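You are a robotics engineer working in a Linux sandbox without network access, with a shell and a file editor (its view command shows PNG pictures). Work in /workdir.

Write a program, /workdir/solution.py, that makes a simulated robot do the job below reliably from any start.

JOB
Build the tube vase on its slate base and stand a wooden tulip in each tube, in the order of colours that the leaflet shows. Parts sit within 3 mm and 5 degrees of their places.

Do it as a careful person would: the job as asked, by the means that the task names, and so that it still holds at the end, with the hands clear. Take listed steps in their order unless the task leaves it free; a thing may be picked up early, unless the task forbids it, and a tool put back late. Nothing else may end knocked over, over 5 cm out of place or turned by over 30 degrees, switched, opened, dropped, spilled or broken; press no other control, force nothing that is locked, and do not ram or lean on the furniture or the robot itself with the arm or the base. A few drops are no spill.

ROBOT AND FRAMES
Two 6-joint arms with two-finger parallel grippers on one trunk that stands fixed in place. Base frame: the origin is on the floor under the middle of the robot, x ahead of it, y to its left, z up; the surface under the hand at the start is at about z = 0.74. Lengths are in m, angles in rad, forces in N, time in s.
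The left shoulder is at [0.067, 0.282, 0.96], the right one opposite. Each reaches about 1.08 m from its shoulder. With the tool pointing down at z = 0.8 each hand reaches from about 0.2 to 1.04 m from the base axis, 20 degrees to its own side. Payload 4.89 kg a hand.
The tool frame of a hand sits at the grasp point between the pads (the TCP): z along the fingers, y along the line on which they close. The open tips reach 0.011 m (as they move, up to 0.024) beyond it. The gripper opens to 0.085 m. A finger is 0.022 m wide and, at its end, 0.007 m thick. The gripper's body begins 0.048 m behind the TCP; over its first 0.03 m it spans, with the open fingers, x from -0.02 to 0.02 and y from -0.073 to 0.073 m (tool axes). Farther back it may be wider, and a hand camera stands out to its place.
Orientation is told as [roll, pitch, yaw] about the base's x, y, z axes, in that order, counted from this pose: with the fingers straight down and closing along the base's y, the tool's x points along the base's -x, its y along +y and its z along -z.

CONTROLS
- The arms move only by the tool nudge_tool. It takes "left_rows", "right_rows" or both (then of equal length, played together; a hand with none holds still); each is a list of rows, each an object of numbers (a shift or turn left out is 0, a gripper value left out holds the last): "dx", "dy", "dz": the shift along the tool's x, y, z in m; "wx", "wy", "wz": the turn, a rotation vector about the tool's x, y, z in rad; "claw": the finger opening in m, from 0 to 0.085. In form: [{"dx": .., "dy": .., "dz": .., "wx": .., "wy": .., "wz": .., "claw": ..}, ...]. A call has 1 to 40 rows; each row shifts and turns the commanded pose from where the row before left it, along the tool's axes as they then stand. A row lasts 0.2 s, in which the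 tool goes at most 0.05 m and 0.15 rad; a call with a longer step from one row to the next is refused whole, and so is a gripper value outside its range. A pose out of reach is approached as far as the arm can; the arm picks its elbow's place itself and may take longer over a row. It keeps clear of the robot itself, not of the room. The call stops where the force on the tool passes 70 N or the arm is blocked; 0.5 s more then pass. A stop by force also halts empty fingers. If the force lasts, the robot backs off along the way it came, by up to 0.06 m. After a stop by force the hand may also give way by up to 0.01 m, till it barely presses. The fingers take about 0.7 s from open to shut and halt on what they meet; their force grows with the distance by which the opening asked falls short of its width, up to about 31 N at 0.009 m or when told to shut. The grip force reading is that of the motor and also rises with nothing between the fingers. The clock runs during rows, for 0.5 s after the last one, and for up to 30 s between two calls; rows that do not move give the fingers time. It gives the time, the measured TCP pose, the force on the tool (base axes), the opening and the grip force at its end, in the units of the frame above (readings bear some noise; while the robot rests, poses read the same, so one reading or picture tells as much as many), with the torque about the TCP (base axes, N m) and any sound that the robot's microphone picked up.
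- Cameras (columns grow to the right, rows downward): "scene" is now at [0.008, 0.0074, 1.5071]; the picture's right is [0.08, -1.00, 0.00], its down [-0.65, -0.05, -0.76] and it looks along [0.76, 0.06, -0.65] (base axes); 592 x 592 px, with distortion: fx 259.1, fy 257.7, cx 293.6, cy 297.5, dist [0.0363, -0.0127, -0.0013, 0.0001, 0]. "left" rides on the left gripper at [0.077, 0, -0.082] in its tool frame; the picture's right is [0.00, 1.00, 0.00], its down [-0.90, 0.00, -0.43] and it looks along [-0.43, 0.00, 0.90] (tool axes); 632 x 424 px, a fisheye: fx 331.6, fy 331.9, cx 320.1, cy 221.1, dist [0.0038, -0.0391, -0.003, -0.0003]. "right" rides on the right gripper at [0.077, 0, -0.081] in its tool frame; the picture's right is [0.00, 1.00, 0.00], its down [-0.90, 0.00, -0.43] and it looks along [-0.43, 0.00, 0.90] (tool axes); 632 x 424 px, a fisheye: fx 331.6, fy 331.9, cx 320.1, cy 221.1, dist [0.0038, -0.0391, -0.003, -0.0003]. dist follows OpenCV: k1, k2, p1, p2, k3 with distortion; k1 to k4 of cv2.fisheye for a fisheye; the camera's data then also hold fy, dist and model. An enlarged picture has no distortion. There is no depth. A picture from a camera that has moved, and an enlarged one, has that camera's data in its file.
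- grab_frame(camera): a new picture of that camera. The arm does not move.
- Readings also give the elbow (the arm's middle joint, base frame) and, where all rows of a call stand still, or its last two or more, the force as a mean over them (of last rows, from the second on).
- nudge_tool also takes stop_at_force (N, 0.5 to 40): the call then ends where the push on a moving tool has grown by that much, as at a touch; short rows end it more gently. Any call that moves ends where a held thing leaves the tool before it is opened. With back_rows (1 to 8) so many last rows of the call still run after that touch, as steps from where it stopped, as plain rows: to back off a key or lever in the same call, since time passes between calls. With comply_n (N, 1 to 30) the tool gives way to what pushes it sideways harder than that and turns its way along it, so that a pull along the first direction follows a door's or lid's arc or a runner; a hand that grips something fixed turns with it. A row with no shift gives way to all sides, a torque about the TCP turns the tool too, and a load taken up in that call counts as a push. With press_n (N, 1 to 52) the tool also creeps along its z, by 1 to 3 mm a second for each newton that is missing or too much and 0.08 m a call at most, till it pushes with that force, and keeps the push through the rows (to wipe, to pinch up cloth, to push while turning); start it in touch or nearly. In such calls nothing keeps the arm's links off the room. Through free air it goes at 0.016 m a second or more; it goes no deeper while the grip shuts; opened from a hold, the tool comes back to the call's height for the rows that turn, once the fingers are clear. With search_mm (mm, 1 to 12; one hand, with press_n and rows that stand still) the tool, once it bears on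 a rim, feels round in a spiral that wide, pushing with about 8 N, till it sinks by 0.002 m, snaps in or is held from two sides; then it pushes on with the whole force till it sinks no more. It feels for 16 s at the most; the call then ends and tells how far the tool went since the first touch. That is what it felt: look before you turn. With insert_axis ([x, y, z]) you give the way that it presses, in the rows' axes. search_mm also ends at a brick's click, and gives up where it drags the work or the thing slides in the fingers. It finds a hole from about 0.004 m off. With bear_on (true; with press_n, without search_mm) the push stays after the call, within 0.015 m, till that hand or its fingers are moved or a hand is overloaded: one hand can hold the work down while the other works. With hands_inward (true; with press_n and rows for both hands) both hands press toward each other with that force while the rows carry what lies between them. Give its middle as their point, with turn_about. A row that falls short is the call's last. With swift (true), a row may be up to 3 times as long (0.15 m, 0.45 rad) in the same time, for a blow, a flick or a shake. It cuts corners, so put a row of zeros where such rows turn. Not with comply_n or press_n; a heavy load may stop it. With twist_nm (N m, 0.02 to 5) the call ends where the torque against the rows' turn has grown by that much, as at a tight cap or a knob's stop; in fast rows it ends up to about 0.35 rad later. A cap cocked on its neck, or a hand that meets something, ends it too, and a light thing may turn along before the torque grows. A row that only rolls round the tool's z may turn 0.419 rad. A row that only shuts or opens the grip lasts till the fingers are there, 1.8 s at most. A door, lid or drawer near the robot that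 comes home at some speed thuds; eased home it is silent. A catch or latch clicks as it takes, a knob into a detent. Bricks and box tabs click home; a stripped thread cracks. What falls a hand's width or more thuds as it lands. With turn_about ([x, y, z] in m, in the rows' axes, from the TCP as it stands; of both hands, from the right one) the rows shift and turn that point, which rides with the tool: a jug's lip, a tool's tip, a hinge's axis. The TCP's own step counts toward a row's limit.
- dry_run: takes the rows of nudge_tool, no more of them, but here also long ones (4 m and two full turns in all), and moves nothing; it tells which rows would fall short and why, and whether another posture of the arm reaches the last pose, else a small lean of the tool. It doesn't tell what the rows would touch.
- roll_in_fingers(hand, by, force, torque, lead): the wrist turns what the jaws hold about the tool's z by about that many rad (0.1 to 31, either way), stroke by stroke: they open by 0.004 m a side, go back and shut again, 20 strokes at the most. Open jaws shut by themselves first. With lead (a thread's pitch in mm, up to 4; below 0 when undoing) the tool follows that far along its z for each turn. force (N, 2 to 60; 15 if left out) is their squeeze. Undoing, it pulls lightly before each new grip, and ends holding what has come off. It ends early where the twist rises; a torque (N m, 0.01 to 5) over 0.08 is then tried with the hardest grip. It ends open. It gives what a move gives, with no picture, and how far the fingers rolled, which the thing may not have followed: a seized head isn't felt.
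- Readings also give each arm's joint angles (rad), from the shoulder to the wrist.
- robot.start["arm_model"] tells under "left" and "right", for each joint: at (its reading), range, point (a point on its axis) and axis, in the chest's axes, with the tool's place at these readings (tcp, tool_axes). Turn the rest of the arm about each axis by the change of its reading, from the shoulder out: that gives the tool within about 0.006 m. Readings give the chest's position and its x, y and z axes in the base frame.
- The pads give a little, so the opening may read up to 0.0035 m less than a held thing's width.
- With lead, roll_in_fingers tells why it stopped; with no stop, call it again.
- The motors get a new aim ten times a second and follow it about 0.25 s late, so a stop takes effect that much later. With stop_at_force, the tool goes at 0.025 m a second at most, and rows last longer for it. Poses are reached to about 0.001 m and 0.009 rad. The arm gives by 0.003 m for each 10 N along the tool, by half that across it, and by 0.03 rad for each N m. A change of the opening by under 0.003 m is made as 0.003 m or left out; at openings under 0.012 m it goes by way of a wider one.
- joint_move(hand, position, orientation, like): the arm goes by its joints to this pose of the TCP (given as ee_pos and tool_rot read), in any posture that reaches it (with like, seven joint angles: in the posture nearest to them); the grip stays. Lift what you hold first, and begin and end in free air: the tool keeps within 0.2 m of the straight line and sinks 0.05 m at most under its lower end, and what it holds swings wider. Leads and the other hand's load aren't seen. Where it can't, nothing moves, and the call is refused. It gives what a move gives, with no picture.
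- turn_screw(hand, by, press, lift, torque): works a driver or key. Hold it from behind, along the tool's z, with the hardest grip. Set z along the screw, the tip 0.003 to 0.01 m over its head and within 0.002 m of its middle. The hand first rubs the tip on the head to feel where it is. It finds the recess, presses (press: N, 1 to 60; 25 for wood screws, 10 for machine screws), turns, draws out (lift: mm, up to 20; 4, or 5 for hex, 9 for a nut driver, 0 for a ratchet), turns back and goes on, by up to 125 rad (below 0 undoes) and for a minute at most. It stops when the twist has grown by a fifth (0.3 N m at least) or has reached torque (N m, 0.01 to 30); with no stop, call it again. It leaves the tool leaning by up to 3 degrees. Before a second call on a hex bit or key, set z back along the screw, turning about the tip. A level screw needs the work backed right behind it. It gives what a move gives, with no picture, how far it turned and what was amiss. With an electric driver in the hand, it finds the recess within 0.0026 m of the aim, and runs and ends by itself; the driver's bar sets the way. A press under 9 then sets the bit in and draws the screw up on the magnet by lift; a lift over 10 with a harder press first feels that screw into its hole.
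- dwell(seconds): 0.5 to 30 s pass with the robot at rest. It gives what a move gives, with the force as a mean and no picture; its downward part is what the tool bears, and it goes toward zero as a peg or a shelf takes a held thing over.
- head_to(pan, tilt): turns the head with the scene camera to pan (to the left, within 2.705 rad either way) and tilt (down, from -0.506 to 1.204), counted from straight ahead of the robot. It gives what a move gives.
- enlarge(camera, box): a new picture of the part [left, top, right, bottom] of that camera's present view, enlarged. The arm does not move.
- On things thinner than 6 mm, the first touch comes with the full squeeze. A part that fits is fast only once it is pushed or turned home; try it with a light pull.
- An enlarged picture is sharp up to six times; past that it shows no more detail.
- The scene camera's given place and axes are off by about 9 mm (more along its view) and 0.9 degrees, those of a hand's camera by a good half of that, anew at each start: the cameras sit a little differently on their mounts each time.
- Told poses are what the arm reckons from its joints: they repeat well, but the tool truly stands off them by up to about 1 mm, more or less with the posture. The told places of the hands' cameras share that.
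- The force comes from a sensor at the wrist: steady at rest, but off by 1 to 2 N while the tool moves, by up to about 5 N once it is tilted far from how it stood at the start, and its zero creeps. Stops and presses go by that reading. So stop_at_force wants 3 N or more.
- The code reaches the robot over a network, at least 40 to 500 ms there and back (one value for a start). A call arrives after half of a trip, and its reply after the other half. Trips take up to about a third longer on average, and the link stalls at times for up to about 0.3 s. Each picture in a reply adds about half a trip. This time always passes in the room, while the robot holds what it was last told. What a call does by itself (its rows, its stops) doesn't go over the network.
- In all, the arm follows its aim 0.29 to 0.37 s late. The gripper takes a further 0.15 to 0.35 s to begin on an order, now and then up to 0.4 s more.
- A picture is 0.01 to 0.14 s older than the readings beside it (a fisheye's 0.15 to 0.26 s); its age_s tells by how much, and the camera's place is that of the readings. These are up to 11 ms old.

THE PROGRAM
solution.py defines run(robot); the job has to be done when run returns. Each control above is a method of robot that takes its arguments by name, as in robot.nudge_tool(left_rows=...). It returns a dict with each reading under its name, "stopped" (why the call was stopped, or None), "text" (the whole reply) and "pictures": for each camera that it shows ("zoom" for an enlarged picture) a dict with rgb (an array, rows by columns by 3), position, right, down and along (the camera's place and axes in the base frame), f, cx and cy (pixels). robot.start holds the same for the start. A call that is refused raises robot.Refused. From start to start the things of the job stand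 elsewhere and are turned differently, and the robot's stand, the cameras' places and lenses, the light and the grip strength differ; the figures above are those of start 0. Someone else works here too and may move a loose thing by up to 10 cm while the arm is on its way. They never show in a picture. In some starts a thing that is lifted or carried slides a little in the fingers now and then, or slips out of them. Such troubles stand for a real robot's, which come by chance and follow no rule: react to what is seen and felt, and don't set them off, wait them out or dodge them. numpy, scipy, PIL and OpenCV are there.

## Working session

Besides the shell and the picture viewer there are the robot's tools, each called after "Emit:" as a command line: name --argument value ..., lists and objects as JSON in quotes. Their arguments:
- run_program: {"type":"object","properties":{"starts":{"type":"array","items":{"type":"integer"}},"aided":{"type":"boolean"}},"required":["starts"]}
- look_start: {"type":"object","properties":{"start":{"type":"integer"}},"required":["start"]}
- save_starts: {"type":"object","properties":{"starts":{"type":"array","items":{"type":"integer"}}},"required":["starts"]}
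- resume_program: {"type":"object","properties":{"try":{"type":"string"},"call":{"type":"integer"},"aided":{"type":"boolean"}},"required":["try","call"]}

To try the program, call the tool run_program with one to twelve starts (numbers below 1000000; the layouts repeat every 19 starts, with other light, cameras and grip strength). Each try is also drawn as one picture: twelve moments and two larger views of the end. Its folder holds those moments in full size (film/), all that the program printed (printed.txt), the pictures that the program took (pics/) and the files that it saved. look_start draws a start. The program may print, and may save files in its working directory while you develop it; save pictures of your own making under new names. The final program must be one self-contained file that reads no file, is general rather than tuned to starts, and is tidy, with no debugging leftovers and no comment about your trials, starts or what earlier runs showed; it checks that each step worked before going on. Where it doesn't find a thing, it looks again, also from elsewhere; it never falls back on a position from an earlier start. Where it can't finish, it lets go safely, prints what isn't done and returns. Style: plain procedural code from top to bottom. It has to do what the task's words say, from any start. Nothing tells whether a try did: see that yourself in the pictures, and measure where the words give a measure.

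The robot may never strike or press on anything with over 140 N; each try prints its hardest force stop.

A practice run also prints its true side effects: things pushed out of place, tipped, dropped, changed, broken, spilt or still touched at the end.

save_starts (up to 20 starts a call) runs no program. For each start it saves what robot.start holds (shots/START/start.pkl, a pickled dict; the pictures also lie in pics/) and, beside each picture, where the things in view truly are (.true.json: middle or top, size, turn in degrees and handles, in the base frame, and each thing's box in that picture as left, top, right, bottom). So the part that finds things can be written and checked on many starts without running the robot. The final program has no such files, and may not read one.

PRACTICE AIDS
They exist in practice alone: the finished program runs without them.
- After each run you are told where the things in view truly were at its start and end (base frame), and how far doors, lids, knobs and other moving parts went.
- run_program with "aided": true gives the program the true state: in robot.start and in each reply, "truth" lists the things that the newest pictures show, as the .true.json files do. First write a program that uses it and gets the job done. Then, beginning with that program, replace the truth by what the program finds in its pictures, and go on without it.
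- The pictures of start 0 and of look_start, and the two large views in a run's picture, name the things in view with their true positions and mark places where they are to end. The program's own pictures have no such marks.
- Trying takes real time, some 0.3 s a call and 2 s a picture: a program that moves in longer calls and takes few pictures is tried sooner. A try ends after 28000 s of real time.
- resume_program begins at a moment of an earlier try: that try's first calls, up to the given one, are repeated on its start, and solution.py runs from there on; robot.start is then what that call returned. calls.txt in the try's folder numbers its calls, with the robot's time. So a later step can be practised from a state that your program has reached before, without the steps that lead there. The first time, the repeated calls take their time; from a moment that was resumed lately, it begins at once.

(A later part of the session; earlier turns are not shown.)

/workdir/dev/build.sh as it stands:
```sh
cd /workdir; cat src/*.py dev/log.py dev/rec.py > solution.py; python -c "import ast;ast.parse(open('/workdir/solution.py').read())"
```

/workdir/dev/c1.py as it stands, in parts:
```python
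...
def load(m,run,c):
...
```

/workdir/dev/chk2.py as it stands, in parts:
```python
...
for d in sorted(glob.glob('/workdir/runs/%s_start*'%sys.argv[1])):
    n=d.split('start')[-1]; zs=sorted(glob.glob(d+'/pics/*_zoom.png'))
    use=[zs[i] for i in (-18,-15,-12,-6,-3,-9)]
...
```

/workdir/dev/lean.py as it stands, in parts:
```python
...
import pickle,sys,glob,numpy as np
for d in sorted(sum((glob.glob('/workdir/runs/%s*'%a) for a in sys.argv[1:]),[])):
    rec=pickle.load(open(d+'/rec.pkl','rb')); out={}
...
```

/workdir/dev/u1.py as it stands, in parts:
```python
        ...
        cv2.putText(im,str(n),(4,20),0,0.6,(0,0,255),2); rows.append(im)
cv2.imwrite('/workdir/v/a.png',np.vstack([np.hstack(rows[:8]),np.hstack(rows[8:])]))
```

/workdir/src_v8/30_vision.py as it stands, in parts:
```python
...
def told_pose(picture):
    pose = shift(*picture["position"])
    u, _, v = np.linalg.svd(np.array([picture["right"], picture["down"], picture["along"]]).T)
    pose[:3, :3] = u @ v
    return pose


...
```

Emit:
run_program --starts '[167,168,169,170,171,172,173,174,175,176]'

```text
start 167: the program ran to its end; ended at 1415 s after 1017 calls; force stops 0; side effects: none; picture: runs/050_start167/film.png
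truly, at the start (base frame, m): slate base middle [0.772, 0.116, 0.752], turned -91.0 degrees; oak upright middle [0.699, -0.187, 0.822], turned -88.0 degrees; oak upright middle [0.702, -0.267, 0.822], turned -88.0 degrees; wide rail middle [0.572, 0.098, 0.746], turned -83.0 degrees; narrow rail middle [0.678, 0.092, 0.746], turned -93.0 degrees; glass tube middle [1.009, 0.031, 0.809], turned -107.0 degrees; wooden tulip middle [0.723, 0.414, 0.77], turned -90.0 degrees; glass tube middle [0.951, -0.268, 0.809], turned 119.0 degrees; wooden tulip middle [0.723, 0.314, 0.77], turned -90.0 degrees; glass tube middle [0.888, -0.106, 0.809], turned 72.0 degrees; wooden tulip middle [0.723, 0.514, 0.77], turned -90.0 degrees; glass tube middle [0.542, -0.088, 0.809], turned 87.0 degrees; wooden tulip middle [0.723, 0.364, 0.77], turned -90.0 degrees; glass tube middle [0.569, -0.145, 0.809], turned 48.0 degrees; wooden tulip middle [0.723, 0.464, 0.77], turned -90.0 degrees; tulip rest middle [0.72, 0.415, 0.756], turned -90.0 degrees
truly, at the end (base frame, m): slate base middle [0.772, 0.116, 0.752], turned -91.0 degrees; oak upright middle [0.774, 0.25, 0.814], turned -91.0 degrees; oak upright middle [0.77, -0.018, 0.814], turned -91.0 degrees; wide rail middle [0.772, 0.116, 0.806], turned -91.0 degrees; narrow rail middle [0.772, 0.116, 0.866], turned -91.0 degrees; glass tube middle [0.771, 0.02, 0.827], turned -78.0 degrees; wooden tulip middle [0.777, 0.21, 0.887], turned -106.0 degrees; glass tube middle [0.773, 0.212, 0.827], turned 164.0 degrees; wooden tulip middle [0.777, 0.16, 0.886], turned -79.0 degrees; glass tube middle [0.773, 0.163, 0.827], turned 115.0 degrees; wooden tulip middle [0.767, 0.117, 0.886], turned -121.0 degrees; glass tube middle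 [0.772, 0.116, 0.827], turned 146.0 degrees; wooden tulip middle [0.769, 0.062, 0.886], turned -108.0 degrees; glass tube middle [0.771, 0.068, 0.827], turned 26.0 degrees; wooden tulip middle [0.77, 0.024, 0.887], turned -89.0 degrees; dipping dish middle [0.67, -0.504, 0.756], turned 180.0 degrees
Trouble: the left hand was stopped: stopped in row 5 (left hand): the held thing left the tool; the commanded pose is now the measured one.
Trouble: the wide rail is no longer where it was.
Trouble: the right hand was stopped: stopped in row 5 (right hand): the held thing left the tool; the commanded pose is now the measured one.
The vase is built and the tulips stand in the leaflet's order.

start 168: the program ran to its end; ended at 1544 s after 803 calls; force stops 0; side effects: none; picture: runs/050_start168/film.png
truly, at the start (base frame, m): slate base middle [0.792, 0.005, 0.752], turned -91.0 degrees; oak upright middle [0.733, -0.255, 0.822], turned -90.0 degrees; oak upright middle [0.733, -0.335, 0.822], turned -90.0 degrees; wide rail middle [0.576, -0.001, 0.746], turned -76.0 degrees; narrow rail middle [0.68, -0.022, 0.746], turned -90.0 degrees; glass tube middle [0.899, -0.402, 0.809], turned -46.0 degrees; wooden tulip middle [0.706, 0.312, 0.77], turned -89.0 degrees; glass tube middle [0.976, -0.16, 0.809], turned -11.0 degrees; wooden tulip middle [0.708, 0.212, 0.77], turned -89.0 degrees; glass tube middle [0.901, -0.13, 0.809], turned -79.0 degrees; wooden tulip middle [0.705, 0.412, 0.77], turned -89.0 degrees; glass tube middle [0.657, -0.336, 0.809], turned -128.0 degrees; wooden tulip middle [0.707, 0.262, 0.77], turned -89.0 degrees; glass tube middle [0.639, -0.211, 0.809], turned 116.0 degrees; wooden tulip middle [0.706,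 0.362, 0.77], turned -89.0 degrees; tulip rest middle [0.704, 0.313, 0.756], turned -89.0 degrees
truly, at the end (base frame, m): slate base middle [0.792, 0.005, 0.752], turned -91.0 degrees; oak upright middle [0.794, 0.139, 0.814], turned -91.0 degrees; oak upright middle [0.79, -0.129, 0.814], turned -91.0 degrees; wide rail middle [0.792, 0.005, 0.806], turned -91.0 degrees; narrow rail middle [0.792, 0.005, 0.866], turned -91.0 degrees; glass tube middle [0.793, 0.053, 0.827], turned 13.0 degrees; wooden tulip middle [0.792, 0.095, 0.886], turned -108.0 degrees; glass tube middle [0.794, 0.101, 0.827], turned 33.0 degrees; wooden tulip middle [0.788, 0.05, 0.886], turned -91.0 degrees; glass tube middle [0.791, 0.005, 0.827], turned -50.0 degrees; wooden tulip middle [0.787, 0.007, 0.886], turned -125.0 degrees; glass tube middle [0.791, -0.092, 0.827], turned -53.0 degrees; wooden tulip middle [0.789, -0.039, 0.887], turned -106.0 degrees; glass tube middle [0.791, -0.043, 0.827], turned 159.0 degrees; wooden tulip middle [0.792, -0.088, 0.887], turned -78.0 degrees; dipping dish middle [0.676, -0.516, 0.756], turned 180.0 degrees
The vase is built and the tulips stand in the leaflet's order.

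start 169: the program ran to its end; ended at 1637 s after 871 calls; force stops 0; side effects: none; picture: runs/050_start169/film.png
truly, at the start (base frame, m): slate base middle [0.774, 0.098, 0.752], turned -92.0 degrees; oak upright middle [0.733, -0.155, 0.822], turned -90.0 degrees; oak upright middle [0.733, -0.235, 0.822], turned -90.0 degrees; wide rail middle [0.56, 0.07, 0.746], turned -88.0 degrees; narrow rail middle [0.656, 0.097, 0.746], turned -91.0 degrees; glass tube middle [0.645, -0.163, 0.809], turned 159.0 degrees; wooden tulip middle [0.689, 0.419, 0.77], turned -87.0 degrees; glass tube middle [0.918, -0.272, 0.809], turned 4.0 degrees; wooden tulip middle [0.695, 0.32, 0.77], turned -87.0 degrees; glass tube middle [1.005, -0.08, 0.809], turned 133.0 degrees; wooden tulip middle [0.684, 0.519, 0.77], turned -87.0 degrees; glass tube middle [0.656, -0.113, 0.809], turned -57.0 degrees; wooden tulip middle [0.692, 0.369, 0.77], turned -87.0 degrees; glass tube middle [0.627, -0.226, 0.809], turned -151.0 degrees; wooden tulip middle [0.687, 0.469, 0.77], turned -87.0 degrees; tulip rest middle [0.687, 0.42, 0.756], turned -87.0 degrees
truly, at the end (base frame, m): slate base middle [0.774, 0.098, 0.752], turned -92.0 degrees; oak upright middle [0.78, 0.232, 0.814], turned -92.0 degrees; oak upright middle [0.768, -0.035, 0.814], turned -92.0 degrees; wide rail middle [0.773, 0.099, 0.806], turned -92.0 degrees; narrow rail middle [0.773, 0.099, 0.866], turned -92.0 degrees; glass tube middle [0.771, 0.051, 0.827], turned 172.0 degrees; wooden tulip middle [0.782, 0.193, 0.887], turned -109.0 degrees; glass tube middle [0.775, 0.147, 0.827], turned 46.0 degrees; wooden tulip middle [0.774, 0.142, 0.886], turned -95.0 degrees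; glass tube middle [0.777, 0.194, 0.827], turned 175.0 degrees; wooden tulip middle [0.768, 0.1, 0.886], turned -130.0 degrees; glass tube middle [0.769, 0.003, 0.827], turned -29.0 degrees; wooden tulip middle [0.771, 0.045, 0.886], turned -110.0 degrees; glass tube middle [0.773, 0.099, 0.827], turned -93.0 degrees; wooden tulip middle [0.765, 0.005, 0.886], turned -90.0 degrees; dipping dish middle [0.67, -0.504, 0.756], turned 180.0 degrees
The vase is built and the tulips stand in the leaflet's order.

start 170: the program ran to its end; ended at 1319 s after 878 calls; force stops 0; side effects: none; picture: runs/050_start170/film.png
truly, at the start (base frame, m): slate base middle [0.784, 0.016, 0.752], turned -89.0 degrees; oak upright middle [0.733, -0.255, 0.822], turned -90.0 degrees; oak upright middle [0.733, -0.335, 0.822], turned -90.0 degrees; wide rail middle [0.568, -0.074, 0.746], turned -85.0 degrees; narrow rail middle [0.668, -0.02, 0.746], turned -95.0 degrees; glass tube middle [0.936, -0.12, 0.809], turned -147.0 degrees; wooden tulip middle [0.718, 0.323, 0.77], turned -91.0 degrees; glass tube middle [0.739, -0.464, 0.809], turned 4.0 degrees; wooden tulip middle [0.716, 0.223, 0.77], turned -91.0 degrees; glass tube middle [0.934, -0.295, 0.809], turned -109.0 degrees; wooden tulip middle [0.721, 0.423, 0.77], turned -91.0 degrees; glass tube middle [0.882, -0.114, 0.809], turned -136.0 degrees; wooden tulip middle [0.717, 0.273, 0.77], turned -91.0 degrees; glass tube middle [0.858, -0.217, 0.809], turned 84.0 degrees; wooden tulip middle [0.72, 0.373, 0.77], turned -91.0 degrees; tulip rest middle [0.716, 0.324, 0.756], turned -91.0 degrees
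truly, at the end (base frame, m): slate base middle [0.784, 0.016, 0.752], turned -89.0 degrees; oak upright middle [0.786, -0.118, 0.814], turned -89.0 degrees; oak upright middle [0.781, 0.15, 0.814], turned -89.0 degrees; wide rail middle [0.783, 0.017, 0.806], turned -89.0 degrees; narrow rail middle [0.783, 0.016, 0.866], turned -89.0 degrees; glass tube middle [0.785, -0.079, 0.827], turned -117.0 degrees; wooden tulip middle [0.781, 0.107, 0.886], turned -106.0 degrees; glass tube middle [0.783, 0.064, 0.827], turned 65.0 degrees; wooden tulip middle [0.784, 0.059, 0.886], turned -69.0 degrees; glass tube middle [0.784, 0.017, 0.827], turned -62.0 degrees; wooden tulip middle [0.784, 0.011, 0.886], turned -121.0 degrees; glass tube middle [0.784, -0.032, 0.827], turned -105.0 degrees; wooden tulip middle [0.781, -0.029, 0.886], turned -102.0 degrees; glass tube middle [0.781, 0.112, 0.827], turned 130.0 degrees; wooden tulip middle [0.786, -0.081, 0.886], turned -103.0 degrees; dipping dish middle [0.676, -0.516, 0.756], turned 180.0 degrees
Trouble: the wide rail is no longer where it was.
The vase is built and the tulips stand in the leaflet's order.

start 171: the program ran to its end; ended at 1270 s after 808 calls; force stops 0; side effects: none; picture: runs/050_start171/film.png
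truly, at the start (base frame, m): slate base middle [0.812, -0.001, 0.752], turned -85.0 degrees; oak upright middle [0.733, -0.255, 0.822], turned -90.0 degrees; oak upright middle [0.733, -0.335, 0.822], turned -90.0 degrees; wide rail middle [0.582, -0.011, 0.746], turned -79.0 degrees; narrow rail middle [0.69, -0.01, 0.746], turned -91.0 degrees; glass tube middle [0.928, -0.416, 0.809], turned 147.0 degrees; wooden tulip middle [0.706, 0.317, 0.77], turned -89.0 degrees; glass tube middle [0.567, -0.292, 0.809], turned -15.0 degrees; wooden tulip middle [0.708, 0.217, 0.77], turned -89.0 degrees; glass tube middle [0.964, -0.171, 0.809], turned 4.0 degrees; wooden tulip middle [0.704, 0.417, 0.77], turned -89.0 degrees; glass tube middle [1.011, -0.11, 0.809], turned 21.0 degrees; wooden tulip middle [0.707, 0.267, 0.77], turned -89.0 degrees; glass tube middle [0.909, -0.313, 0.809], turned 136.0 degrees; wooden tulip middle [0.705, 0.367, 0.77], turned -89.0 degrees; tulip rest middle [0.704, 0.318, 0.756], turned -89.0 degrees
truly, at the end (base frame, m): slate base middle [0.812, -0.001, 0.752], turned -85.0 degrees; oak upright middle [0.825, -0.134, 0.814], turned -85.0 degrees; oak upright middle [0.799, 0.132, 0.814], turned -85.0 degrees; wide rail middle [0.812, 0.0, 0.806], turned -85.0 degrees; narrow rail middle [0.812, 0.0, 0.866], turned -85.0 degrees; glass tube middle [0.803, 0.095, 0.827], turned -147.0 degrees; wooden tulip middle [0.804, 0.09, 0.886], turned -115.0 degrees; glass tube middle [0.821, -0.096, 0.827], turned 95.0 degrees; wooden tulip middle [0.808, 0.051, 0.887], turned -87.0 degrees; glass tube middle [0.807, 0.047, 0.827], turned 69.0 degrees; wooden tulip middle [0.809, -0.005, 0.886], turned -127.0 degrees; glass tube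 middle [0.816, -0.048, 0.827], turned 71.0 degrees; wooden tulip middle [0.812, -0.047, 0.886], turned -95.0 degrees; glass tube middle [0.812, -0.001, 0.827], turned -159.0 degrees; wooden tulip middle [0.824, -0.101, 0.886], turned -87.0 degrees; dipping dish middle [0.676, -0.516, 0.756], turned 180.0 degrees
The vase is built and the tulips stand in the leaflet's order.

start 172: the program ran to its end; ended at 1617 s after 1076 calls; force stops 0; side effects: none; picture: runs/050_start172/film.png
truly, at the start (base frame, m): slate base middle [0.806, -0.016, 0.752], turned -99.0 degrees; oak upright middle [0.733, -0.255, 0.822], turned -90.0 degrees; oak upright middle [0.733, -0.335, 0.822], turned -90.0 degrees; wide rail middle [0.579, 0.0, 0.746], turned -88.0 degrees; narrow rail middle [0.655, -0.006, 0.746], turned -89.0 degrees; glass tube middle [0.953, -0.1, 0.809], turned -40.0 degrees; wooden tulip middle [0.747, 0.308, 0.77], turned -94.0 degrees; glass tube middle [0.61, -0.234, 0.809], turned -118.0 degrees; wooden tulip middle [0.739, 0.208, 0.77], turned -94.0 degrees; glass tube middle [0.94, -0.399, 0.809], turned -97.0 degrees; wooden tulip middle [0.754, 0.407, 0.77], turned -94.0 degrees; glass tube middle [0.569, -0.285, 0.809], turned -63.0 degrees; wooden tulip middle [0.743, 0.258, 0.77], turned -94.0 degrees; glass tube middle [0.878, -0.364, 0.809], turned -58.0 degrees; wooden tulip middle [0.75, 0.358, 0.77], turned -94.0 degrees; tulip rest middle [0.744, 0.309, 0.756], turned -94.0 degrees
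truly, at the end (base frame, m): slate base middle [0.806, -0.016, 0.752], turned -99.0 degrees; oak upright middle [0.785, -0.148, 0.814], turned -99.0 degrees; oak upright middle [0.828, 0.116, 0.814], turned -99.0 degrees; wide rail middle [0.807, -0.016, 0.806], turned -99.0 degrees; narrow rail middle [0.807, -0.016, 0.866], turned -99.0 degrees; glass tube middle [0.799, -0.063, 0.827], turned -18.0 degrees; wooden tulip middle [0.819, 0.083, 0.886], turned -117.0 degrees; glass tube middle [0.807, -0.016, 0.827], turned -128.0 degrees; wooden tulip middle [0.812, 0.027, 0.886], turned -101.0 degrees; glass tube middle [0.822, 0.079, 0.827], turned -46.0 degrees; wooden tulip middle [0.804, -0.02, 0.886], turned -108.0 degrees; glass tube middle [0.791, -0.11, 0.827], turned 33.0 degrees; wooden tulip middle [0.801, -0.068, 0.886], turned -116.0 degrees; glass tube middle [0.814, 0.032, 0.827], turned -8.0 degrees; wooden tulip middle [0.79, -0.116, 0.886], turned -101.0 degrees; dipping dish middle [0.676, -0.516, 0.756], turned 180.0 degrees
Trouble: the wide rail is no longer where it was.
Trouble: the tulip 5 does not lie in the fingers as it should.
The vase is built and the tulips stand in the leaflet's order.

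start 173: the program ran to its end; ended at 1529 s after 872 calls; force stops 0; side effects: none; picture: runs/050_start173/film.png
truly, at the start (base frame, m): slate base middle [0.773, 0.011, 0.752], turned -92.0 degrees; oak upright middle [0.723, -0.248, 0.822], turned -87.0 degrees; oak upright middle [0.726, -0.328, 0.822], turned -87.0 degrees; wide rail middle [0.567, -0.069, 0.746], turned -80.0 degrees; narrow rail middle [0.668, -0.002, 0.746], turned -89.0 degrees; glass tube middle [0.653, -0.309, 0.809], turned -15.0 degrees; wooden tulip middle [0.723, 0.316, 0.77], turned -89.0 degrees; glass tube middle [0.925, -0.05, 0.809], turned 76.0 degrees; wooden tulip middle [0.725, 0.216, 0.77], turned -89.0 degrees; glass tube middle [0.835, -0.194, 0.809], turned -58.0 degrees; wooden tulip middle [0.722, 0.416, 0.77], turned -89.0 degrees; glass tube middle [0.582, -0.278, 0.809], turned 120.0 degrees; wooden tulip middle [0.724, 0.266, 0.77], turned -89.0 degrees; glass tube middle [0.879, -0.247, 0.809], turned -127.0 degrees; wooden tulip middle [0.723, 0.366, 0.77], turned -89.0 degrees; tulip rest middle [0.721, 0.317, 0.756], turned -89.0 degrees
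truly, at the end (base frame, m): slate base middle [0.773, 0.011, 0.752], turned -92.0 degrees; oak upright middle [0.769, -0.122, 0.814], turned -92.0 degrees; oak upright middle [0.778, 0.145, 0.814], turned -92.0 degrees; wide rail middle [0.773, 0.012, 0.806], turned -92.0 degrees; narrow rail middle [0.773, 0.012, 0.866], turned -92.0 degrees; glass tube middle [0.773, 0.012, 0.827], turned 59.0 degrees; wooden tulip middle [0.774, 0.107, 0.886], turned -109.0 degrees; glass tube middle [0.771, -0.084, 0.827], turned 120.0 degrees; wooden tulip middle [0.777, 0.063, 0.886], turned -64.0 degrees; glass tube middle [0.777, 0.108, 0.827], turned -15.0 degrees; wooden tulip middle [0.775, 0.016, 0.886], turned -95.0 degrees; glass tube middle [0.772, -0.036, 0.827], turned 103.0 degrees; wooden tulip middle [0.772, -0.042, 0.886], turned -98.0 degrees; glass tube middle [0.774, 0.06, 0.827], turned -84.0 degrees; wooden tulip middle [0.774, -0.088, 0.886], turned -80.0 degrees; dipping dish middle [0.676, -0.516, 0.756], turned 180.0 degrees
Trouble: the tulip 3 is no longer where it was.
The vase is built and the tulips stand in the leaflet's order.

start 174: the program ran to its end; ended at 1373 s after 824 calls; force stops 0; side effects: none; picture: runs/050_start174/film.png
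truly, at the start (base frame, m): slate base middle [0.788, -0.017, 0.752], turned -85.0 degrees; oak upright middle [0.728, -0.266, 0.822], turned -91.0 degrees; oak upright middle [0.726, -0.346, 0.822], turned -91.0 degrees; wide rail middle [0.558, -0.104, 0.746], turned 92.0 degrees; narrow rail middle [0.681, -0.034, 0.746], turned -88.0 degrees; glass tube middle [0.933, -0.082, 0.809], turned -27.0 degrees; wooden tulip middle [0.72, 0.306, 0.77], turned -87.0 degrees; glass tube middle [0.903, -0.285, 0.809], turned -123.0 degrees; wooden tulip middle [0.726, 0.206, 0.77], turned -87.0 degrees; glass tube middle [0.633, -0.253, 0.809], turned -132.0 degrees; wooden tulip middle [0.715, 0.406, 0.77], turned -87.0 degrees; glass tube middle [0.613, -0.306, 0.809], turned 97.0 degrees; wooden tulip middle [0.723, 0.256, 0.77], turned -87.0 degrees; glass tube middle [0.893, -0.438, 0.809], turned -54.0 degrees; wooden tulip middle [0.717, 0.356, 0.77], turned -87.0 degrees; tulip rest middle [0.718, 0.307, 0.756], turned -87.0 degrees
truly, at the end (base frame, m): slate base middle [0.788, -0.017, 0.752], turned -85.0 degrees; oak upright middle [0.8, -0.151, 0.814], turned -85.0 degrees; oak upright middle [0.777, 0.116, 0.814], turned -85.0 degrees; wide rail middle [0.788, -0.017, 0.806], turned 95.0 degrees; narrow rail middle [0.789, -0.017, 0.866], turned -85.0 degrees; glass tube middle [0.797, -0.113, 0.827], turned 23.0 degrees; wooden tulip middle [0.779, 0.072, 0.886], turned -103.0 degrees; glass tube middle [0.784, 0.031, 0.827], turned -73.0 degrees; wooden tulip middle [0.783, 0.026, 0.886], turned -75.0 degrees; glass tube middle [0.788, -0.017, 0.827], turned -127.0 degrees; wooden tulip middle [0.79, -0.022, 0.886], turned -119.0 degrees;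 glass tube middle [0.792, -0.064, 0.827], turned -168.0 degrees; wooden tulip middle [0.79, -0.069, 0.886], turned -100.0 degrees; glass tube middle [0.78, 0.078, 0.827], turned 10.0 degrees; wooden tulip middle [0.8, -0.117, 0.886], turned -89.0 degrees; dipping dish middle [0.676, -0.516, 0.756], turned 180.0 degrees
The vase is built and the tulips stand in the leaflet's order.

start 175: the program ran to its end; ended at 1366 s after 830 calls; force stops 0; side effects: none; picture: runs/050_start175/film.png
truly, at the start (base frame, m): slate base middle [0.78, -0.021, 0.752], turned -87.0 degrees; oak upright middle [0.733, -0.255, 0.822], turned -90.0 degrees; oak upright middle [0.733, -0.335, 0.822], turned -90.0 degrees; wide rail middle [0.591, -0.052, 0.746], turned -93.0 degrees; narrow rail middle [0.674, -0.01, 0.746], turned -93.0 degrees; glass tube middle [0.916, -0.39, 0.809], turned 63.0 degrees; wooden tulip middle [0.733, 0.298, 0.77], turned -92.0 degrees; glass tube middle [0.944, -0.28, 0.809], turned -22.0 degrees; wooden tulip middle [0.729, 0.198, 0.77], turned -92.0 degrees; glass tube middle [0.958, -0.074, 0.809], turned 165.0 degrees; wooden tulip middle [0.737, 0.398, 0.77], turned -92.0 degrees; glass tube middle [0.658, -0.352, 0.809], turned -38.0 degrees; wooden tulip middle [0.731, 0.248, 0.77], turned -92.0 degrees; glass tube middle [0.648, -0.276, 0.809], turned -6.0 degrees; wooden tulip middle [0.735, 0.348, 0.77], turned -92.0 degrees; tulip rest middle [0.731, 0.299, 0.756], turned -92.0 degrees
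truly, at the end (base frame, m): slate base middle [0.78, -0.021, 0.752], turned -87.0 degrees; oak upright middle [0.786, -0.154, 0.814], turned -87.0 degrees; oak upright middle [0.773, 0.113, 0.814], turned -87.0 degrees; wide rail middle [0.78, -0.02, 0.806], turned -87.0 degrees; narrow rail middle [0.78, -0.02, 0.866], turned -87.0 degrees; glass tube middle [0.776, 0.075, 0.827], turned 125.0 degrees; wooden tulip middle [0.777, 0.079, 0.887], turned -103.0 degrees; glass tube middle [0.778, 0.028, 0.827], turned 27.0 degrees; wooden tulip middle [0.778, 0.027, 0.886], turned -75.0 degrees; glass tube middle [0.785, -0.116, 0.827], turned -162.0 degrees; wooden tulip middle [0.78, -0.025, 0.886], turned -122.0 degrees; glass tube middle [0.78, -0.02, 0.827], turned 39.0 degrees; wooden tulip middle [0.783, -0.074, 0.886], turned -99.0 degrees; glass tube middle [0.783, -0.068, 0.827], turned 57.0 degrees; wooden tulip middle [0.78, -0.118, 0.886], turned -98.0 degrees; dipping dish middle [0.676, -0.516, 0.756], turned 180.0 degrees
The vase is built and the tulips stand in the leaflet's order.

start 176: the program ran to its end; ended at 1302 s after 812 calls; force stops 0; side effects: none; picture: runs/050_start176/film.png
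truly, at the start (base frame, m): slate base middle [0.793, -0.002, 0.752], turned -80.0 degrees; oak upright middle [0.733, -0.255, 0.822], turned -90.0 degrees; oak upright middle [0.733, -0.335, 0.822], turned -90.0 degrees; wide rail middle [0.594, -0.252, 0.746], turned 94.0 degrees; narrow rail middle [0.68, -0.01, 0.746], turned -91.0 degrees; glass tube middle [0.788, -0.456, 0.809], turned 48.0 degrees; wooden tulip middle [0.732, 0.308, 0.77], turned -91.0 degrees; glass tube middle [0.664, -0.407, 0.809], turned -105.0 degrees; wooden tulip middle [0.73, 0.208, 0.77], turned -91.0 degrees; glass tube middle [0.677, -0.303, 0.809], turned -87.0 degrees; wooden tulip middle [0.734, 0.408, 0.77], turned -91.0 degrees; glass tube middle [0.937, -0.354, 0.809], turned 26.0 degrees; wooden tulip middle [0.731, 0.258, 0.77], turned -91.0 degrees; glass tube middle [0.964, -0.294, 0.809], turned 97.0 degrees; wooden tulip middle [0.733, 0.358, 0.77], turned -91.0 degrees; tube block middle [0.765, -0.315, 0.756], turned -90.0 degrees
truly, at the end (base frame, m): slate base middle [0.793, -0.002, 0.752], turned -80.0 degrees; oak upright middle [0.817, -0.134, 0.814], turned -80.0 degrees; oak upright middle [0.77, 0.131, 0.814], turned -80.0 degrees; wide rail middle [0.794, -0.001, 0.806], turned 100.0 degrees; narrow rail middle [0.794, -0.001, 0.866], turned -80.0 degrees; glass tube middle [0.802, -0.048, 0.827], turned 101.0 degrees; wooden tulip middle [0.773, 0.091, 0.886], turned -110.0 degrees; glass tube middle [0.81, -0.096, 0.827], turned -20.0 degrees; wooden tulip middle [0.781, 0.047, 0.886], turned -61.0 degrees; glass tube middle [0.777, 0.093, 0.827], turned -92.0 degrees; wooden tulip middle [0.793, -0.002, 0.886], turned -119.0 degrees; glass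 tube middle [0.785, 0.046, 0.827], turned 81.0 degrees; wooden tulip middle [0.8, -0.044, 0.887], turned -95.0 degrees; glass tube middle [0.793, -0.001, 0.827], turned 153.0 degrees; wooden tulip middle [0.806, -0.098, 0.886], turned -93.0 degrees; dipping dish middle [0.676, -0.516, 0.756], turned 180.0 degrees
The vase is built and the tulips stand in the leaflet's order.
```

```bash
cd /workdir; cat > dev/chk3.py <<'EOF'
"""the last scene close-ups (one for each tulip), warped into one view for each try"""
import sys, glob, json, cv2, numpy as np
tiles=[]
for d in sorted(sum((glob.glob('/workdir/runs/%s*'%a) for a in sys.argv[1:]),[])):
    n=d.split('start')[-1]; zs=sorted(glob.glob(d+'/pics/*_zoom.png'),key=lambda z:int(z.split('/')[-1].split('_')[0]))
    def KR(z):
        c=json.load(open(z.replace('.png','.json'))); return np.array([[c['f'],0,c['cx']],[0,c['f'],c['cy']],[0,0,1]])@np.array([c['right'],c['down'],c['along']]),c
    sc=[z for z in zs[-40:] if KR(z)[1]['position'][2]>1.45 and KR(z)[1]['position'][0]<0.1][-6:]
    use=[sc[i] for i in (0,1,2,4,5,3)]
    M,c=KR(use[-1]); h,w=cv2.imread(use[-1]).shape[:2]; s=300/h
    T=np.array([[s,0,208-s*w/2],[0,s,160-s*h/2],[0,0,1]])@M
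    t=np.zeros((320,416,3),np.uint8)
    for z in use:
        im=cv2.imread(z); H=T@np.linalg.inv(KR(z)[0])
        m=cv2.warpPerspective(np.ones(im.shape[:2],np.uint8),H,(416,320),flags=cv2.INTER_NEAREST)>0
        t[m]=cv2.warpPerspective(im,H,(416,320),borderMode=cv2.BORDER_REPLICATE)[m]
    cv2.putText(t,n,(4,20),0,0.7,(0,0,255),2); tiles.append(t)
while len(tiles)%4: tiles.append(np.zeros_like(tiles[0]))
cv2.imwrite('/workdir/v/a.png',np.vstack([np.hstack(tiles[i:i+4]) for i in range(0,len(tiles),4)]))
EOF
python dev/chk3.py 050 049_start159 049_start166; ls runs/050_start167; ls runs/050_start167/pics | tail -5
```

```text
calls.txt
film
film.png
pics
printed.txt
solution.py
997_zoom.png
998_zoom.json
998_zoom.png
999_zoom.json
999_zoom.png
```

View /workdir/v/a.png

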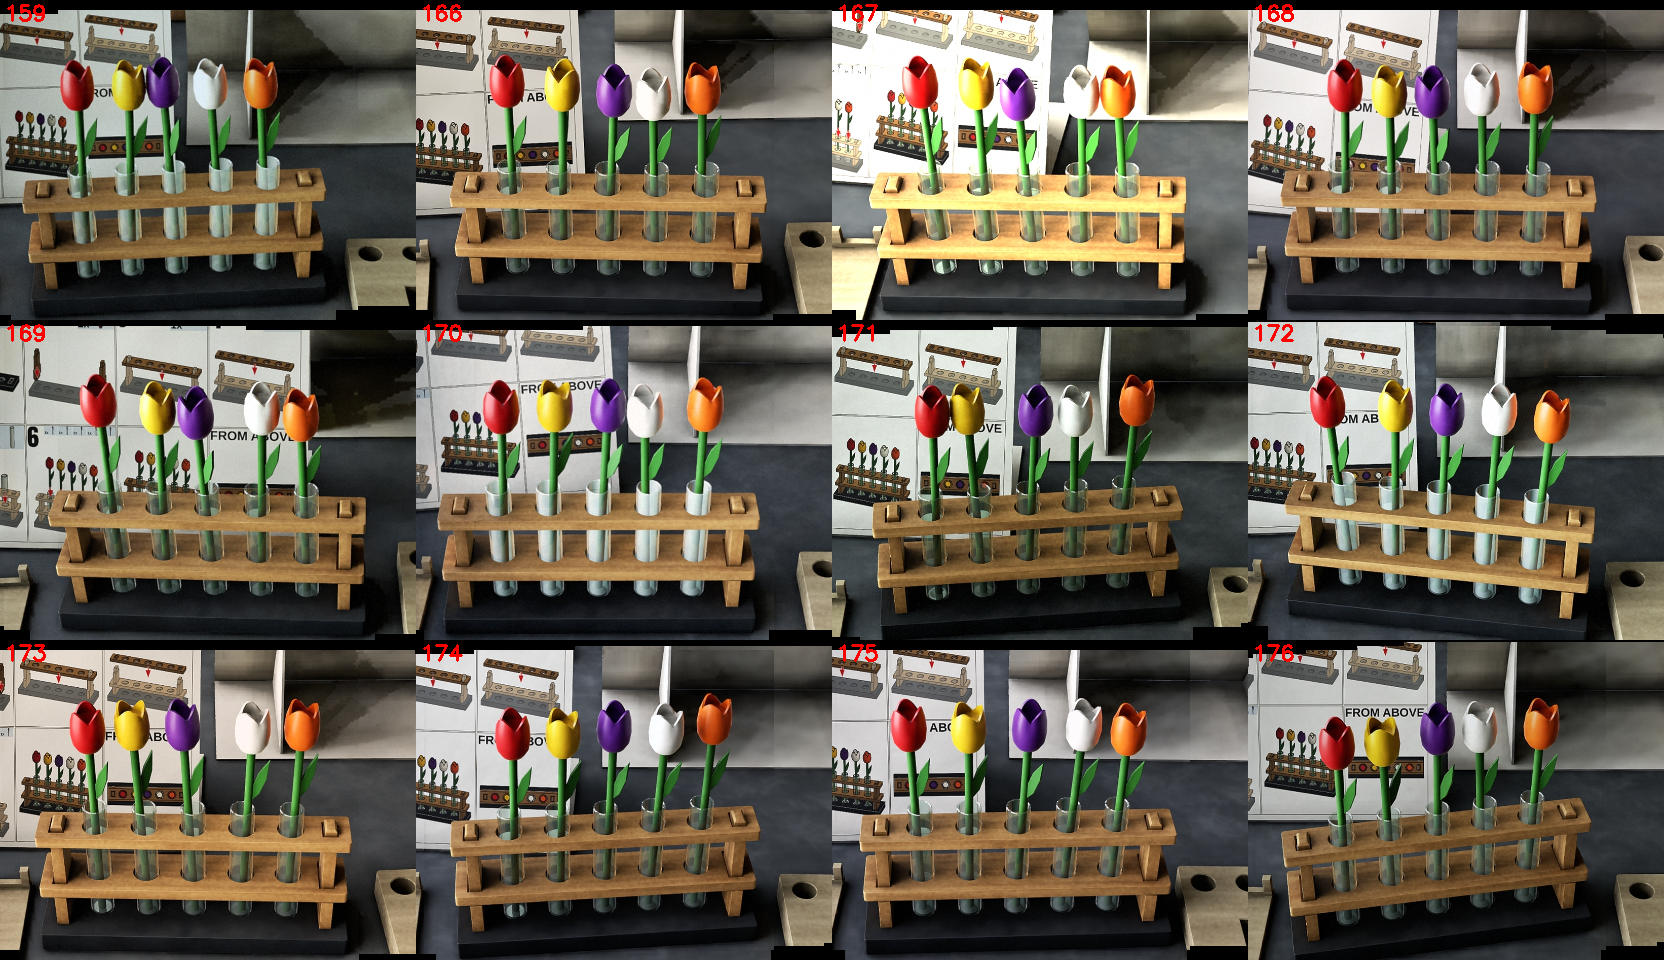

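```bash
cd /workdir; cat src_exp/75_upright.py; cat dev/exp_upright.py; cat dev/resume.sh; cat dev/log.py
```

```text
# ---------------------------------------------------------------------------------------------
# Standing a tulip upright: let go by its stem it leans on the rim, but set down by its head it stands free
# ---------------------------------------------------------------------------------------------

HEAD_OPENING = 2 * HEAD_RADIUS + 0.013      # how far the fingers open round a tulip's head
SHOWN = 0.06                                # how far a tulip is drawn out of its tube to see how it hangs


def head_offset(pose, seat):
    """How far a tulip's head is beside the axis of its tube."""
    return np.hypot(*apply(inverse(seat) @ pose, (0, 0, HEAD_MIDDLE))[:2])


def best_head_grip(name, pose, seat):
    """The hand and the grip, in the tulip's frame, that hold it by the widest part of its head with the most room."""
    boxes, options = obstacles([name]), [(np.inf, None, None)]
    for hand, lean, spin in itertools.product(HANDS, (0.5, 0.7, 0.9, 1.1), np.arange(-1.5, 1.6, 0.25)):
        held_at = turn(z=spin) @ shift(z=HEAD_MIDDLE) @ turn(y=-lean) @ DOWN @ shift(z=0.012 - finger_reach(2 * HEAD_RADIUS))
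        cost = 0.5 * abs(lean - 0.7) + awkwardness(hand, seat @ held_at) + 0.3 * (apart(lookout(hand), state["aim"][hand]) < 0.01)
        cost += sum(way_out(hand, part @ held_at, HEAD_OPENING, boxes, SHOWN)[0] for part in (pose, seat))
        options.append((cost, hand, held_at))
    log('head grip', [(o[0], o[1], o[1] and lean_and_spin(seat @ o[2])) for o in [min(options, key=lambda option: option[0])]])
    return min(options, key=lambda option: option[0])[1:]


def take_by_head(name, hand, held_at):
    """Shuts the fingers on a standing tulip's head."""
    tool = pose_of(name) @ held_at
    travel(hand, way_out(hand, tool, HEAD_OPENING, obstacles([name]), CLEAR)[1], HEAD_OPENING)
    spot([hand], name, 0.005)
    tool = shift(*apply(pose_of(name), (0, 0, HEAD_MIDDLE)) - apply(tool @ inverse(held_at), (0, 0, HEAD_MIDDLE))) @ tool
    settle(hand, raised(tool, CLEAR))
    feel(hand, way_through([raised(tool, CLEAR), tool], 0.005), 6)
    set_fingers(hand, 0.0)
    log('head gap', finger_gap(hand), state["readings"][hand + "_grip_force"], state["readings"][hand + "_wrist_force"], (tool_pose(hand) - tool)[:3, 3] * 1000)


def measure_hang(hand, seat):
    """Looks from two sides how the tulip hangs from the fingers that hold its head."""
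    name, hold = state["held"][hand]
    tool = tool_pose(hand)
    guess, cover = tool @ hold, all_but(name) + placed_boxes("tube", seat)
    pictures = close_ups("tulip", guess, [hand], 0.02) + [side_view(hand, seat)]
    pivot = guess @ shift(z=HEAD_MIDDLE)
    pose = search(pictures, "tulip", guess, pivot, (0.004, 0.004, 0.002, 0.06, 0.06, 0), 0.001, cover)
    pose, share, _ = refine(pictures, "tulip", pose, pivot, np.array([0.003, 0.003, 0.002, 0.03, 0.03, 0.0]), cover)
    log('hang', twist_of(inverse(pivot) @ pose @ inverse(guess) @ pivot) * 1000, share, (inverse(seat) @ pose)[:3, 2:].T * 1000, truth_error("tulip", pose))
    if is_there(pictures, "tulip", pose, cover):
        state["held"][hand] = (name, inverse(tool) @ pose)


def stand_upright(name, pose):
    """Draws a leaning tulip a little way out by its head, and sets it down plumb in the middle of its tube."""
    place = state["places"][name]
    seat = seat_of(place)
    hand, held_at = best_head_grip(name, pose, seat)
    if hand is None:
        return
    note(name, "tulip", pose)
    take_by_head(name, hand, held_at)
    height = apply(tool_pose(hand) @ inverse(held_at), (0, 0, HEAD_MIDDLE))[2]
    del state["places"][name]
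    note(name, "tulip", None)
    state["held"][hand] = (name, inverse(held_at))
    move(hand, [raised(state["aim"][hand], 0.015), raised(seat, SHOWN) @ held_at], pace=0.3)
    watch(hand, [seat @ held_at, way_out(hand, seat @ held_at, HEAD_OPENING, obstacles(), CLEAR)[1]])
    for _ in range(2):
        measure_hang(hand, seat)
        settle(hand, raised(seat, SHOWN) @ inverse(state["held"][hand][1]))
    last = seat @ inverse(state["held"][hand][1])
    last = raised(last, height + 0.0008 - apply(last @ inverse(held_at), (0, 0, HEAD_MIDDLE))[2])
    log('height', (last - seat @ inverse(state["held"][hand][1]))[2, 3] * 1000)
    settle(hand, raised(last, 0.006))
    feel(hand, way_through([raised(last, 0.006), last], 0.001), 4)
    log('set', (tool_pose(hand) - last)[:3, 3] * 1000, (inverse(seat) @ held_pose(hand))[:3, 2:].T * 1000, state["readings"][hand + "_wrist_force"], bool(state["readings"]["stopped"]))
    set_fingers(hand, HEAD_OPENING)
    state["held"][hand] = None
    move(hand, [raised(state["aim"][hand], CLEAR), way_out(hand, state["aim"][hand], HEAD_OPENING, obstacles(), CLEAR)[1]], pace=0.4)
    set_seated(name, place)


# ---------------------------------------------------------------------------------------------
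# Standing a tulip upright: let go by its stem it leans on the rim, but set down by its head it stands free
# ---------------------------------------------------------------------------------------------

HEAD_WIDTH, HEAD_OPENING = 0.033, 0.045     # between the fingers when they hold a tulip's head, and when they leave it


def head_of(pose):
    return apply(pose, (0, 0, HEAD_MIDDLE))


def best_head_grip(name, pose, seat):
    """The hand and the grip, in the tulip's frame, that hold it by the widest part of its head with the most room."""
    boxes, options = obstacles([name]), [(np.inf, None, None)]
    for hand, lean, spin in itertools.product(HANDS, (0.0, 0.15, 0.3, 0.5, 0.7, 0.9, 1.1), np.arange(-1.5, 1.6, 0.25)):
        held_at = turn(z=spin) @ shift(z=HEAD_MIDDLE) @ turn(y=-lean) @ DOWN @ shift(z=0.012 - finger_reach(HEAD_WIDTH))
        cost = VAR["w"] * abs(lean - VAR["lean"]) + awkwardness(hand, seat @ held_at) + 0.3 * (hand == "right")
        cost += sum(way_out(hand, part @ held_at, HEAD_OPENING, boxes, DRAWN)[0] for part in (pose, seat))
        options.append((cost, hand, held_at))
    log('head grip', [(o[0], o[1], o[1] and lean_and_spin(seat @ o[2])) for o in [min(options, key=lambda option: option[0])]])
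    return min(options, key=lambda option: option[0])[1:]


def take_by_head(name, hand, tool):
    """Shuts the fingers on a standing tulip's head."""
    travel(hand, way_out(hand, tool, HEAD_OPENING, obstacles([name]), CLEAR)[1], HEAD_OPENING)
    settle(hand, raised(tool, CLEAR))
    feel(hand, way_through([raised(tool, CLEAR), tool], 0.005), 6)
    set_fingers(hand, 0.0)
    log('head gap', finger_gap(hand), state["readings"][hand + "_grip_force"], state["readings"][hand + "_wrist_force"], (tool_pose(hand) - tool)[:3, 3] * 1000)


def measure_hang(hand, seat):
    """Looks from two sides how the stem hangs from the fingers that hold the head."""
    name, hold = state["held"][hand]
    tool = tool_pose(hand)
    guess, cover = tool @ hold, all_but(name)
    pictures, pivot = close_ups("stem", guess, HANDS, 0.015), guess @ shift(z=HEAD_MIDDLE)
    pose = search(pictures, "stem", guess, pivot, (0.004, 0.004, 0, 0.06, 0.06, 0), 0.0006, cover)
    pose, share, _ = refine(pictures, "stem", pose, pivot, np.array([0.003, 0.003, 0, 0.05, 0.05, 0]), cover, (0.001, 0.0007, 0.0005, 0.0005))
    log('hang', twist_of(inverse(pivot) @ pose @ inverse(guess) @ pivot) * 1000, share, (inverse(seat) @ pose)[:3, 2:].T * 1000, truth_error("tulip", pose))
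    state["held"][hand] = (name, inverse(tool) @ pose)


def set_down_plumb(hand, seat):
    """Lowers the tulip till its foot touches, and again if the readings show that the wrist has not kept it plumb."""
    last = seat @ inverse(state["held"][hand][1])
    for _ in range(6):
        settle(hand, raised(last, 0.004))
        feel(hand, way_through([raised(last, 0.004), raised(last, -0.0005)], 0.0015), 4)
        off = inverse(seat) @ held_pose(hand)
        log('set', off[:3, 2:].T * 1000, state["readings"][hand + "_wrist_force"], bool(state["readings"]["stopped"]))
        if np.hypot(*off[:2, 2]) < 0.005:
            return


def stand_upright(name, pose):
    """Draws a leaning tulip a little way out by its head, and sets it down plumb in the middle of its tube."""
    place = state["places"][name]
    seat = seat_of(place)
    hand, held_at = best_head_grip(name, pose, seat)
    if hand is None:
        return
    park(OTHER[hand])
    take_by_head(name, hand, pose @ held_at)
    hold = inverse(held_at) @ shift(z=(head_of(seat) - head_of(tool_pose(hand) @ inverse(held_at)))[2])
    del state["places"][name]
    note(name, "tulip", None)
    state["held"][hand] = (name, hold)
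    move(hand, [raised(state["aim"][hand], 0.015), raised(seat, DRAWN) @ inverse(hold)], pace=0.3)
    watch(hand, [seat @ held_at, way_out(hand, seat @ held_at, HEAD_OPENING, obstacles(), CLEAR)[1]])
    for _ in range(2):
        measure_hang(hand, seat)
        settle(hand, raised(seat, DRAWN) @ inverse(state["held"][hand][1]))
    set_down_plumb(hand, seat)
    width = finger_gap(hand)
    for more in VAR["steps"]:
        set_fingers(hand, width + more)
        log('ease', more, finger_gap(hand), state["readings"][hand + "_grip_force"], state["readings"][hand + "_wrist_force"], (inverse(seat) @ held_pose(hand))[:3, 2:].T * 1000)
    set_fingers(hand, HEAD_OPENING)
    peek(hand, seat)  # dev
    state["held"][hand] = None
    move(hand, [raised(state["aim"][hand], CLEAR), way_out(hand, state["aim"][hand], HEAD_OPENING, obstacles(), CLEAR)[1]], pace=0.4)
    set_seated(name, place)


# usage: resume.sh RUN CALL [extra.py]
cd /workdir; sh dev/build.sh; [ -n "$3" ] && cat $3 >> solution.py
python - "$1" "$2" <<'P'
import sys,base64
open('/workdir/solution.py','a').write('\nSNAP = %r\n'%base64.b64encode(open(f'/workdir/runs/{sys.argv[1]}/snap_{sys.argv[2]}.pkl','rb').read()).decode())
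P


def _fmt(v):
    if isinstance(v, str): return v
    if isinstance(v, (bool, np.bool_)) or v is None: return str(v)
    try:
        a = np.asarray(v, float)
    except Exception:
        return '(' + ' '.join(_fmt(x) for x in v) + ')' if isinstance(v, (tuple, list)) else str(v)
    if a.ndim == 0: return '%.4g' % a
    return '[' + ' '.join(_fmt(x) for x in np.round(a, 4)) + ']'
def log(*items):
    LOG.append('#%s ' % state.get('call', 0) + ' '.join(_fmt(v) for v in items))
    if ECHO: print(LOG[-1])
LOG = []; ECHO = False

_TN = {'slate': ('slate base', 0.012), 'upright': ('oak upright', 0.0505), 'wide rail': ('wide rail', 0.006), 'narrow rail': ('narrow rail', 0.006), 'tube': ('glass tube', 0.069), 'tulip': ('wooden tulip', 0.1245), 'vase': ('slate base', 0.012), 'block': ('none', 0)}
def truth_error(kind, pose):
    n, h = _TN[kind]; c = apply(pose, (0, 0, h))
    ts = [t for t in state.get('truth') or [] if t['name'] == n]
    if not ts: return 'T?'
    t = min(ts, key=lambda t: np.linalg.norm(c - t['centre']))
    e = (c - t['centre']) * 1000
    return 'E(%.1f %.1f %.1f tilt %s)' % (*e, t['tilt'])

SNAP = None
def snapshot():
    import pickle
    keep = {k: v for k, v in state.items() if k not in ('robot', 'truth', 'readings')}
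    keep['lens'] = {c: {**p, 'rgb': p['rgb'].shape} for c, p in state['lens'].items()}
    if not ECHO: pickle.dump(keep, open('snap_%d.pkl' % state.get('call', 0), 'wb'))
    log('snapshot')
def resumed(robot):
    if SNAP is None: return False
    import pickle, base64
    state.clear(); state.update(pickle.loads(base64.b64decode(SNAP)))
    state['lens'] = {c: {**p, 'rgb': np.zeros(p['rgb'], np.uint8)} for c, p in state['lens'].items()}
    state.setdefault('tried', []); state.setdefault('off centre', {}); state.setdefault('knocked', False); state.setdefault('near bound', 0.55)
    state['robot'] = robot; state['readings'] = robot.dwell(seconds=0.5)
    return True
```

```bash
cd /workdir; cat > /tmp/ends.txt <<'EOF'
167 .772 .116 -91 | .774 .25 .77 -.018 | .772 .116 .772 .116 | .771 .02 .773 .212 .773 .163 .772 .116 .771 .068 | .777 .21 .777 .16 .767 .117 .769 .062 .77 .024
168 .792 .005 -91 | .794 .139 .79 -.129 | .792 .005 .792 .005 | .793 .053 .794 .101 .791 .005 .791 -.092 .791 -.043 | .792 .095 .788 .05 .787 .007 .789 -.039 .792 -.088
169 .774 .098 -92 | .78 .232 .768 -.035 | .773 .099 .773 .099 | .771 .051 .775 .147 .777 .194 .769 .003 .773 .099 | .782 .193 .774 .142 .768 .1 .771 .045 .765 .005
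170 .784 .016 -89 | .786 -.118 .781 .15 | .783 .017 .783 .016 | .785 -.079 .783 .064 .784 .017 .784 -.032 .781 .112 | .781 .107 .784 .059 .784 .011 .781 -.029 .786 -.081
171 .812 -.001 -85 | .825 -.134 .799 .132 | .812 0 .812 0 | .803 .095 .821 -.096 .807 .047 .816 -.048 .812 -.001 | .804 .09 .808 .051 .809 -.005 .812 -.047 .824 -.101
172 .806 -.016 -99 | .785 -.148 .828 .116 | .807 -.016 .807 -.016 | .799 -.063 .807 -.016 .822 .079 .791 -.11 .814 .032 | .819 .083 .812 .027 .804 -.02 .801 -.068 .79 -.116
173 .773 .011 -92 | .769 -.122 .778 .145 | .773 .012 .773 .012 | .773 .012 .771 -.084 .777 .108 .772 -.036 .774 .06 | .774 .107 .777 .063 .775 .016 .772 -.042 .774 -.088
174 .788 -.017 -85 | .8 -.151 .777 .116 | .788 -.017 .789 -.017 | .797 -.113 .784 .031 .788 -.017 .792 -.064 .78 .078 | .779 .072 .783 .026 .79 -.022 .79 -.069 .8 -.117
175 .78 -.021 -87 | .786 -.154 .773 .113 | .78 -.02 .78 -.02 | .776 .075 .778 .028 .785 -.116 .78 -.02 .783 -.068 | .777 .079 .778 .027 .78 -.025 .783 -.074 .78 -.118
176 .793 -.002 -80 | .817 -.134 .77 .131 | .794 -.001 .794 -.001 | .802 -.048 .81 -.096 .777 .093 .785 .046 .793 -.001 | .773 .091 .781 .047 .793 -.002 .8 -.044 .806 -.098
EOF
python - <<'EOF'
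import numpy as np
for l in open('/tmp/ends.txt'):
    h,*g=[np.array(p.split(),float) for p in l.split('|')]
    c=h[1:3]; a=np.radians(h[3]); u=np.array([np.cos(a),np.sin(a)])
    out=[]
    for pts,offs in zip(g,([-.134,.134],[0],.048*np.arange(-2,3),.048*np.arange(-2,3))):
        out.append([round(1000*min(np.linalg.norm(p-c-o*u) for o in offs),1) for p in pts.reshape(-1,2)])
    print(int(h[0]),'uprights',max(out[0]),'rails',max(out[1]),'tubes',max(out[2]),'tulip middles',[float(v) for v in out[3]])
EOF
```

```text
167 uprights 0.3 rails 0.0 tubes 1.0 tulip middles [3.9, 5.8, 5.1, 6.4, 4.0]
168 uprights 0.3 rails 0.0 tubes 1.2 tulip middles [6.2, 5.7, 5.4, 4.5, 3.4]
169 uprights 1.6 rails 1.4 tubes 1.9 tulip middles [4.7, 4.3, 6.3, 5.2, 6.4]
170 uprights 0.7 rails 1.4 tubes 1.3 tulip middles [5.2, 5.1, 5.0, 4.9, 1.1]
171 uprights 1.4 rails 1.0 tubes 0.9 tulip middles [4.6, 4.2, 5.0, 4.6, 5.7]
172 uprights 1.1 rails 1.0 tubes 1.0 tulip middles [4.6, 4.7, 4.5, 5.2, 5.3]
173 uprights 1.1 rails 1.0 tubes 1.6 tulip middles [2.4, 4.7, 5.4, 5.1, 5.3]
174 uprights 0.8 rails 1.0 tubes 0.8 tulip middles [6.7, 4.9, 5.4, 4.7, 5.7]
175 uprights 1.3 rails 1.0 tubes 1.2 tulip middles [4.6, 0.5, 4.0, 5.1, 5.2]
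176 uprights 1.1 rails 1.4 tubes 1.4 tulip middles [3.7, 4.1, 0.0, 5.4, 3.9]
```

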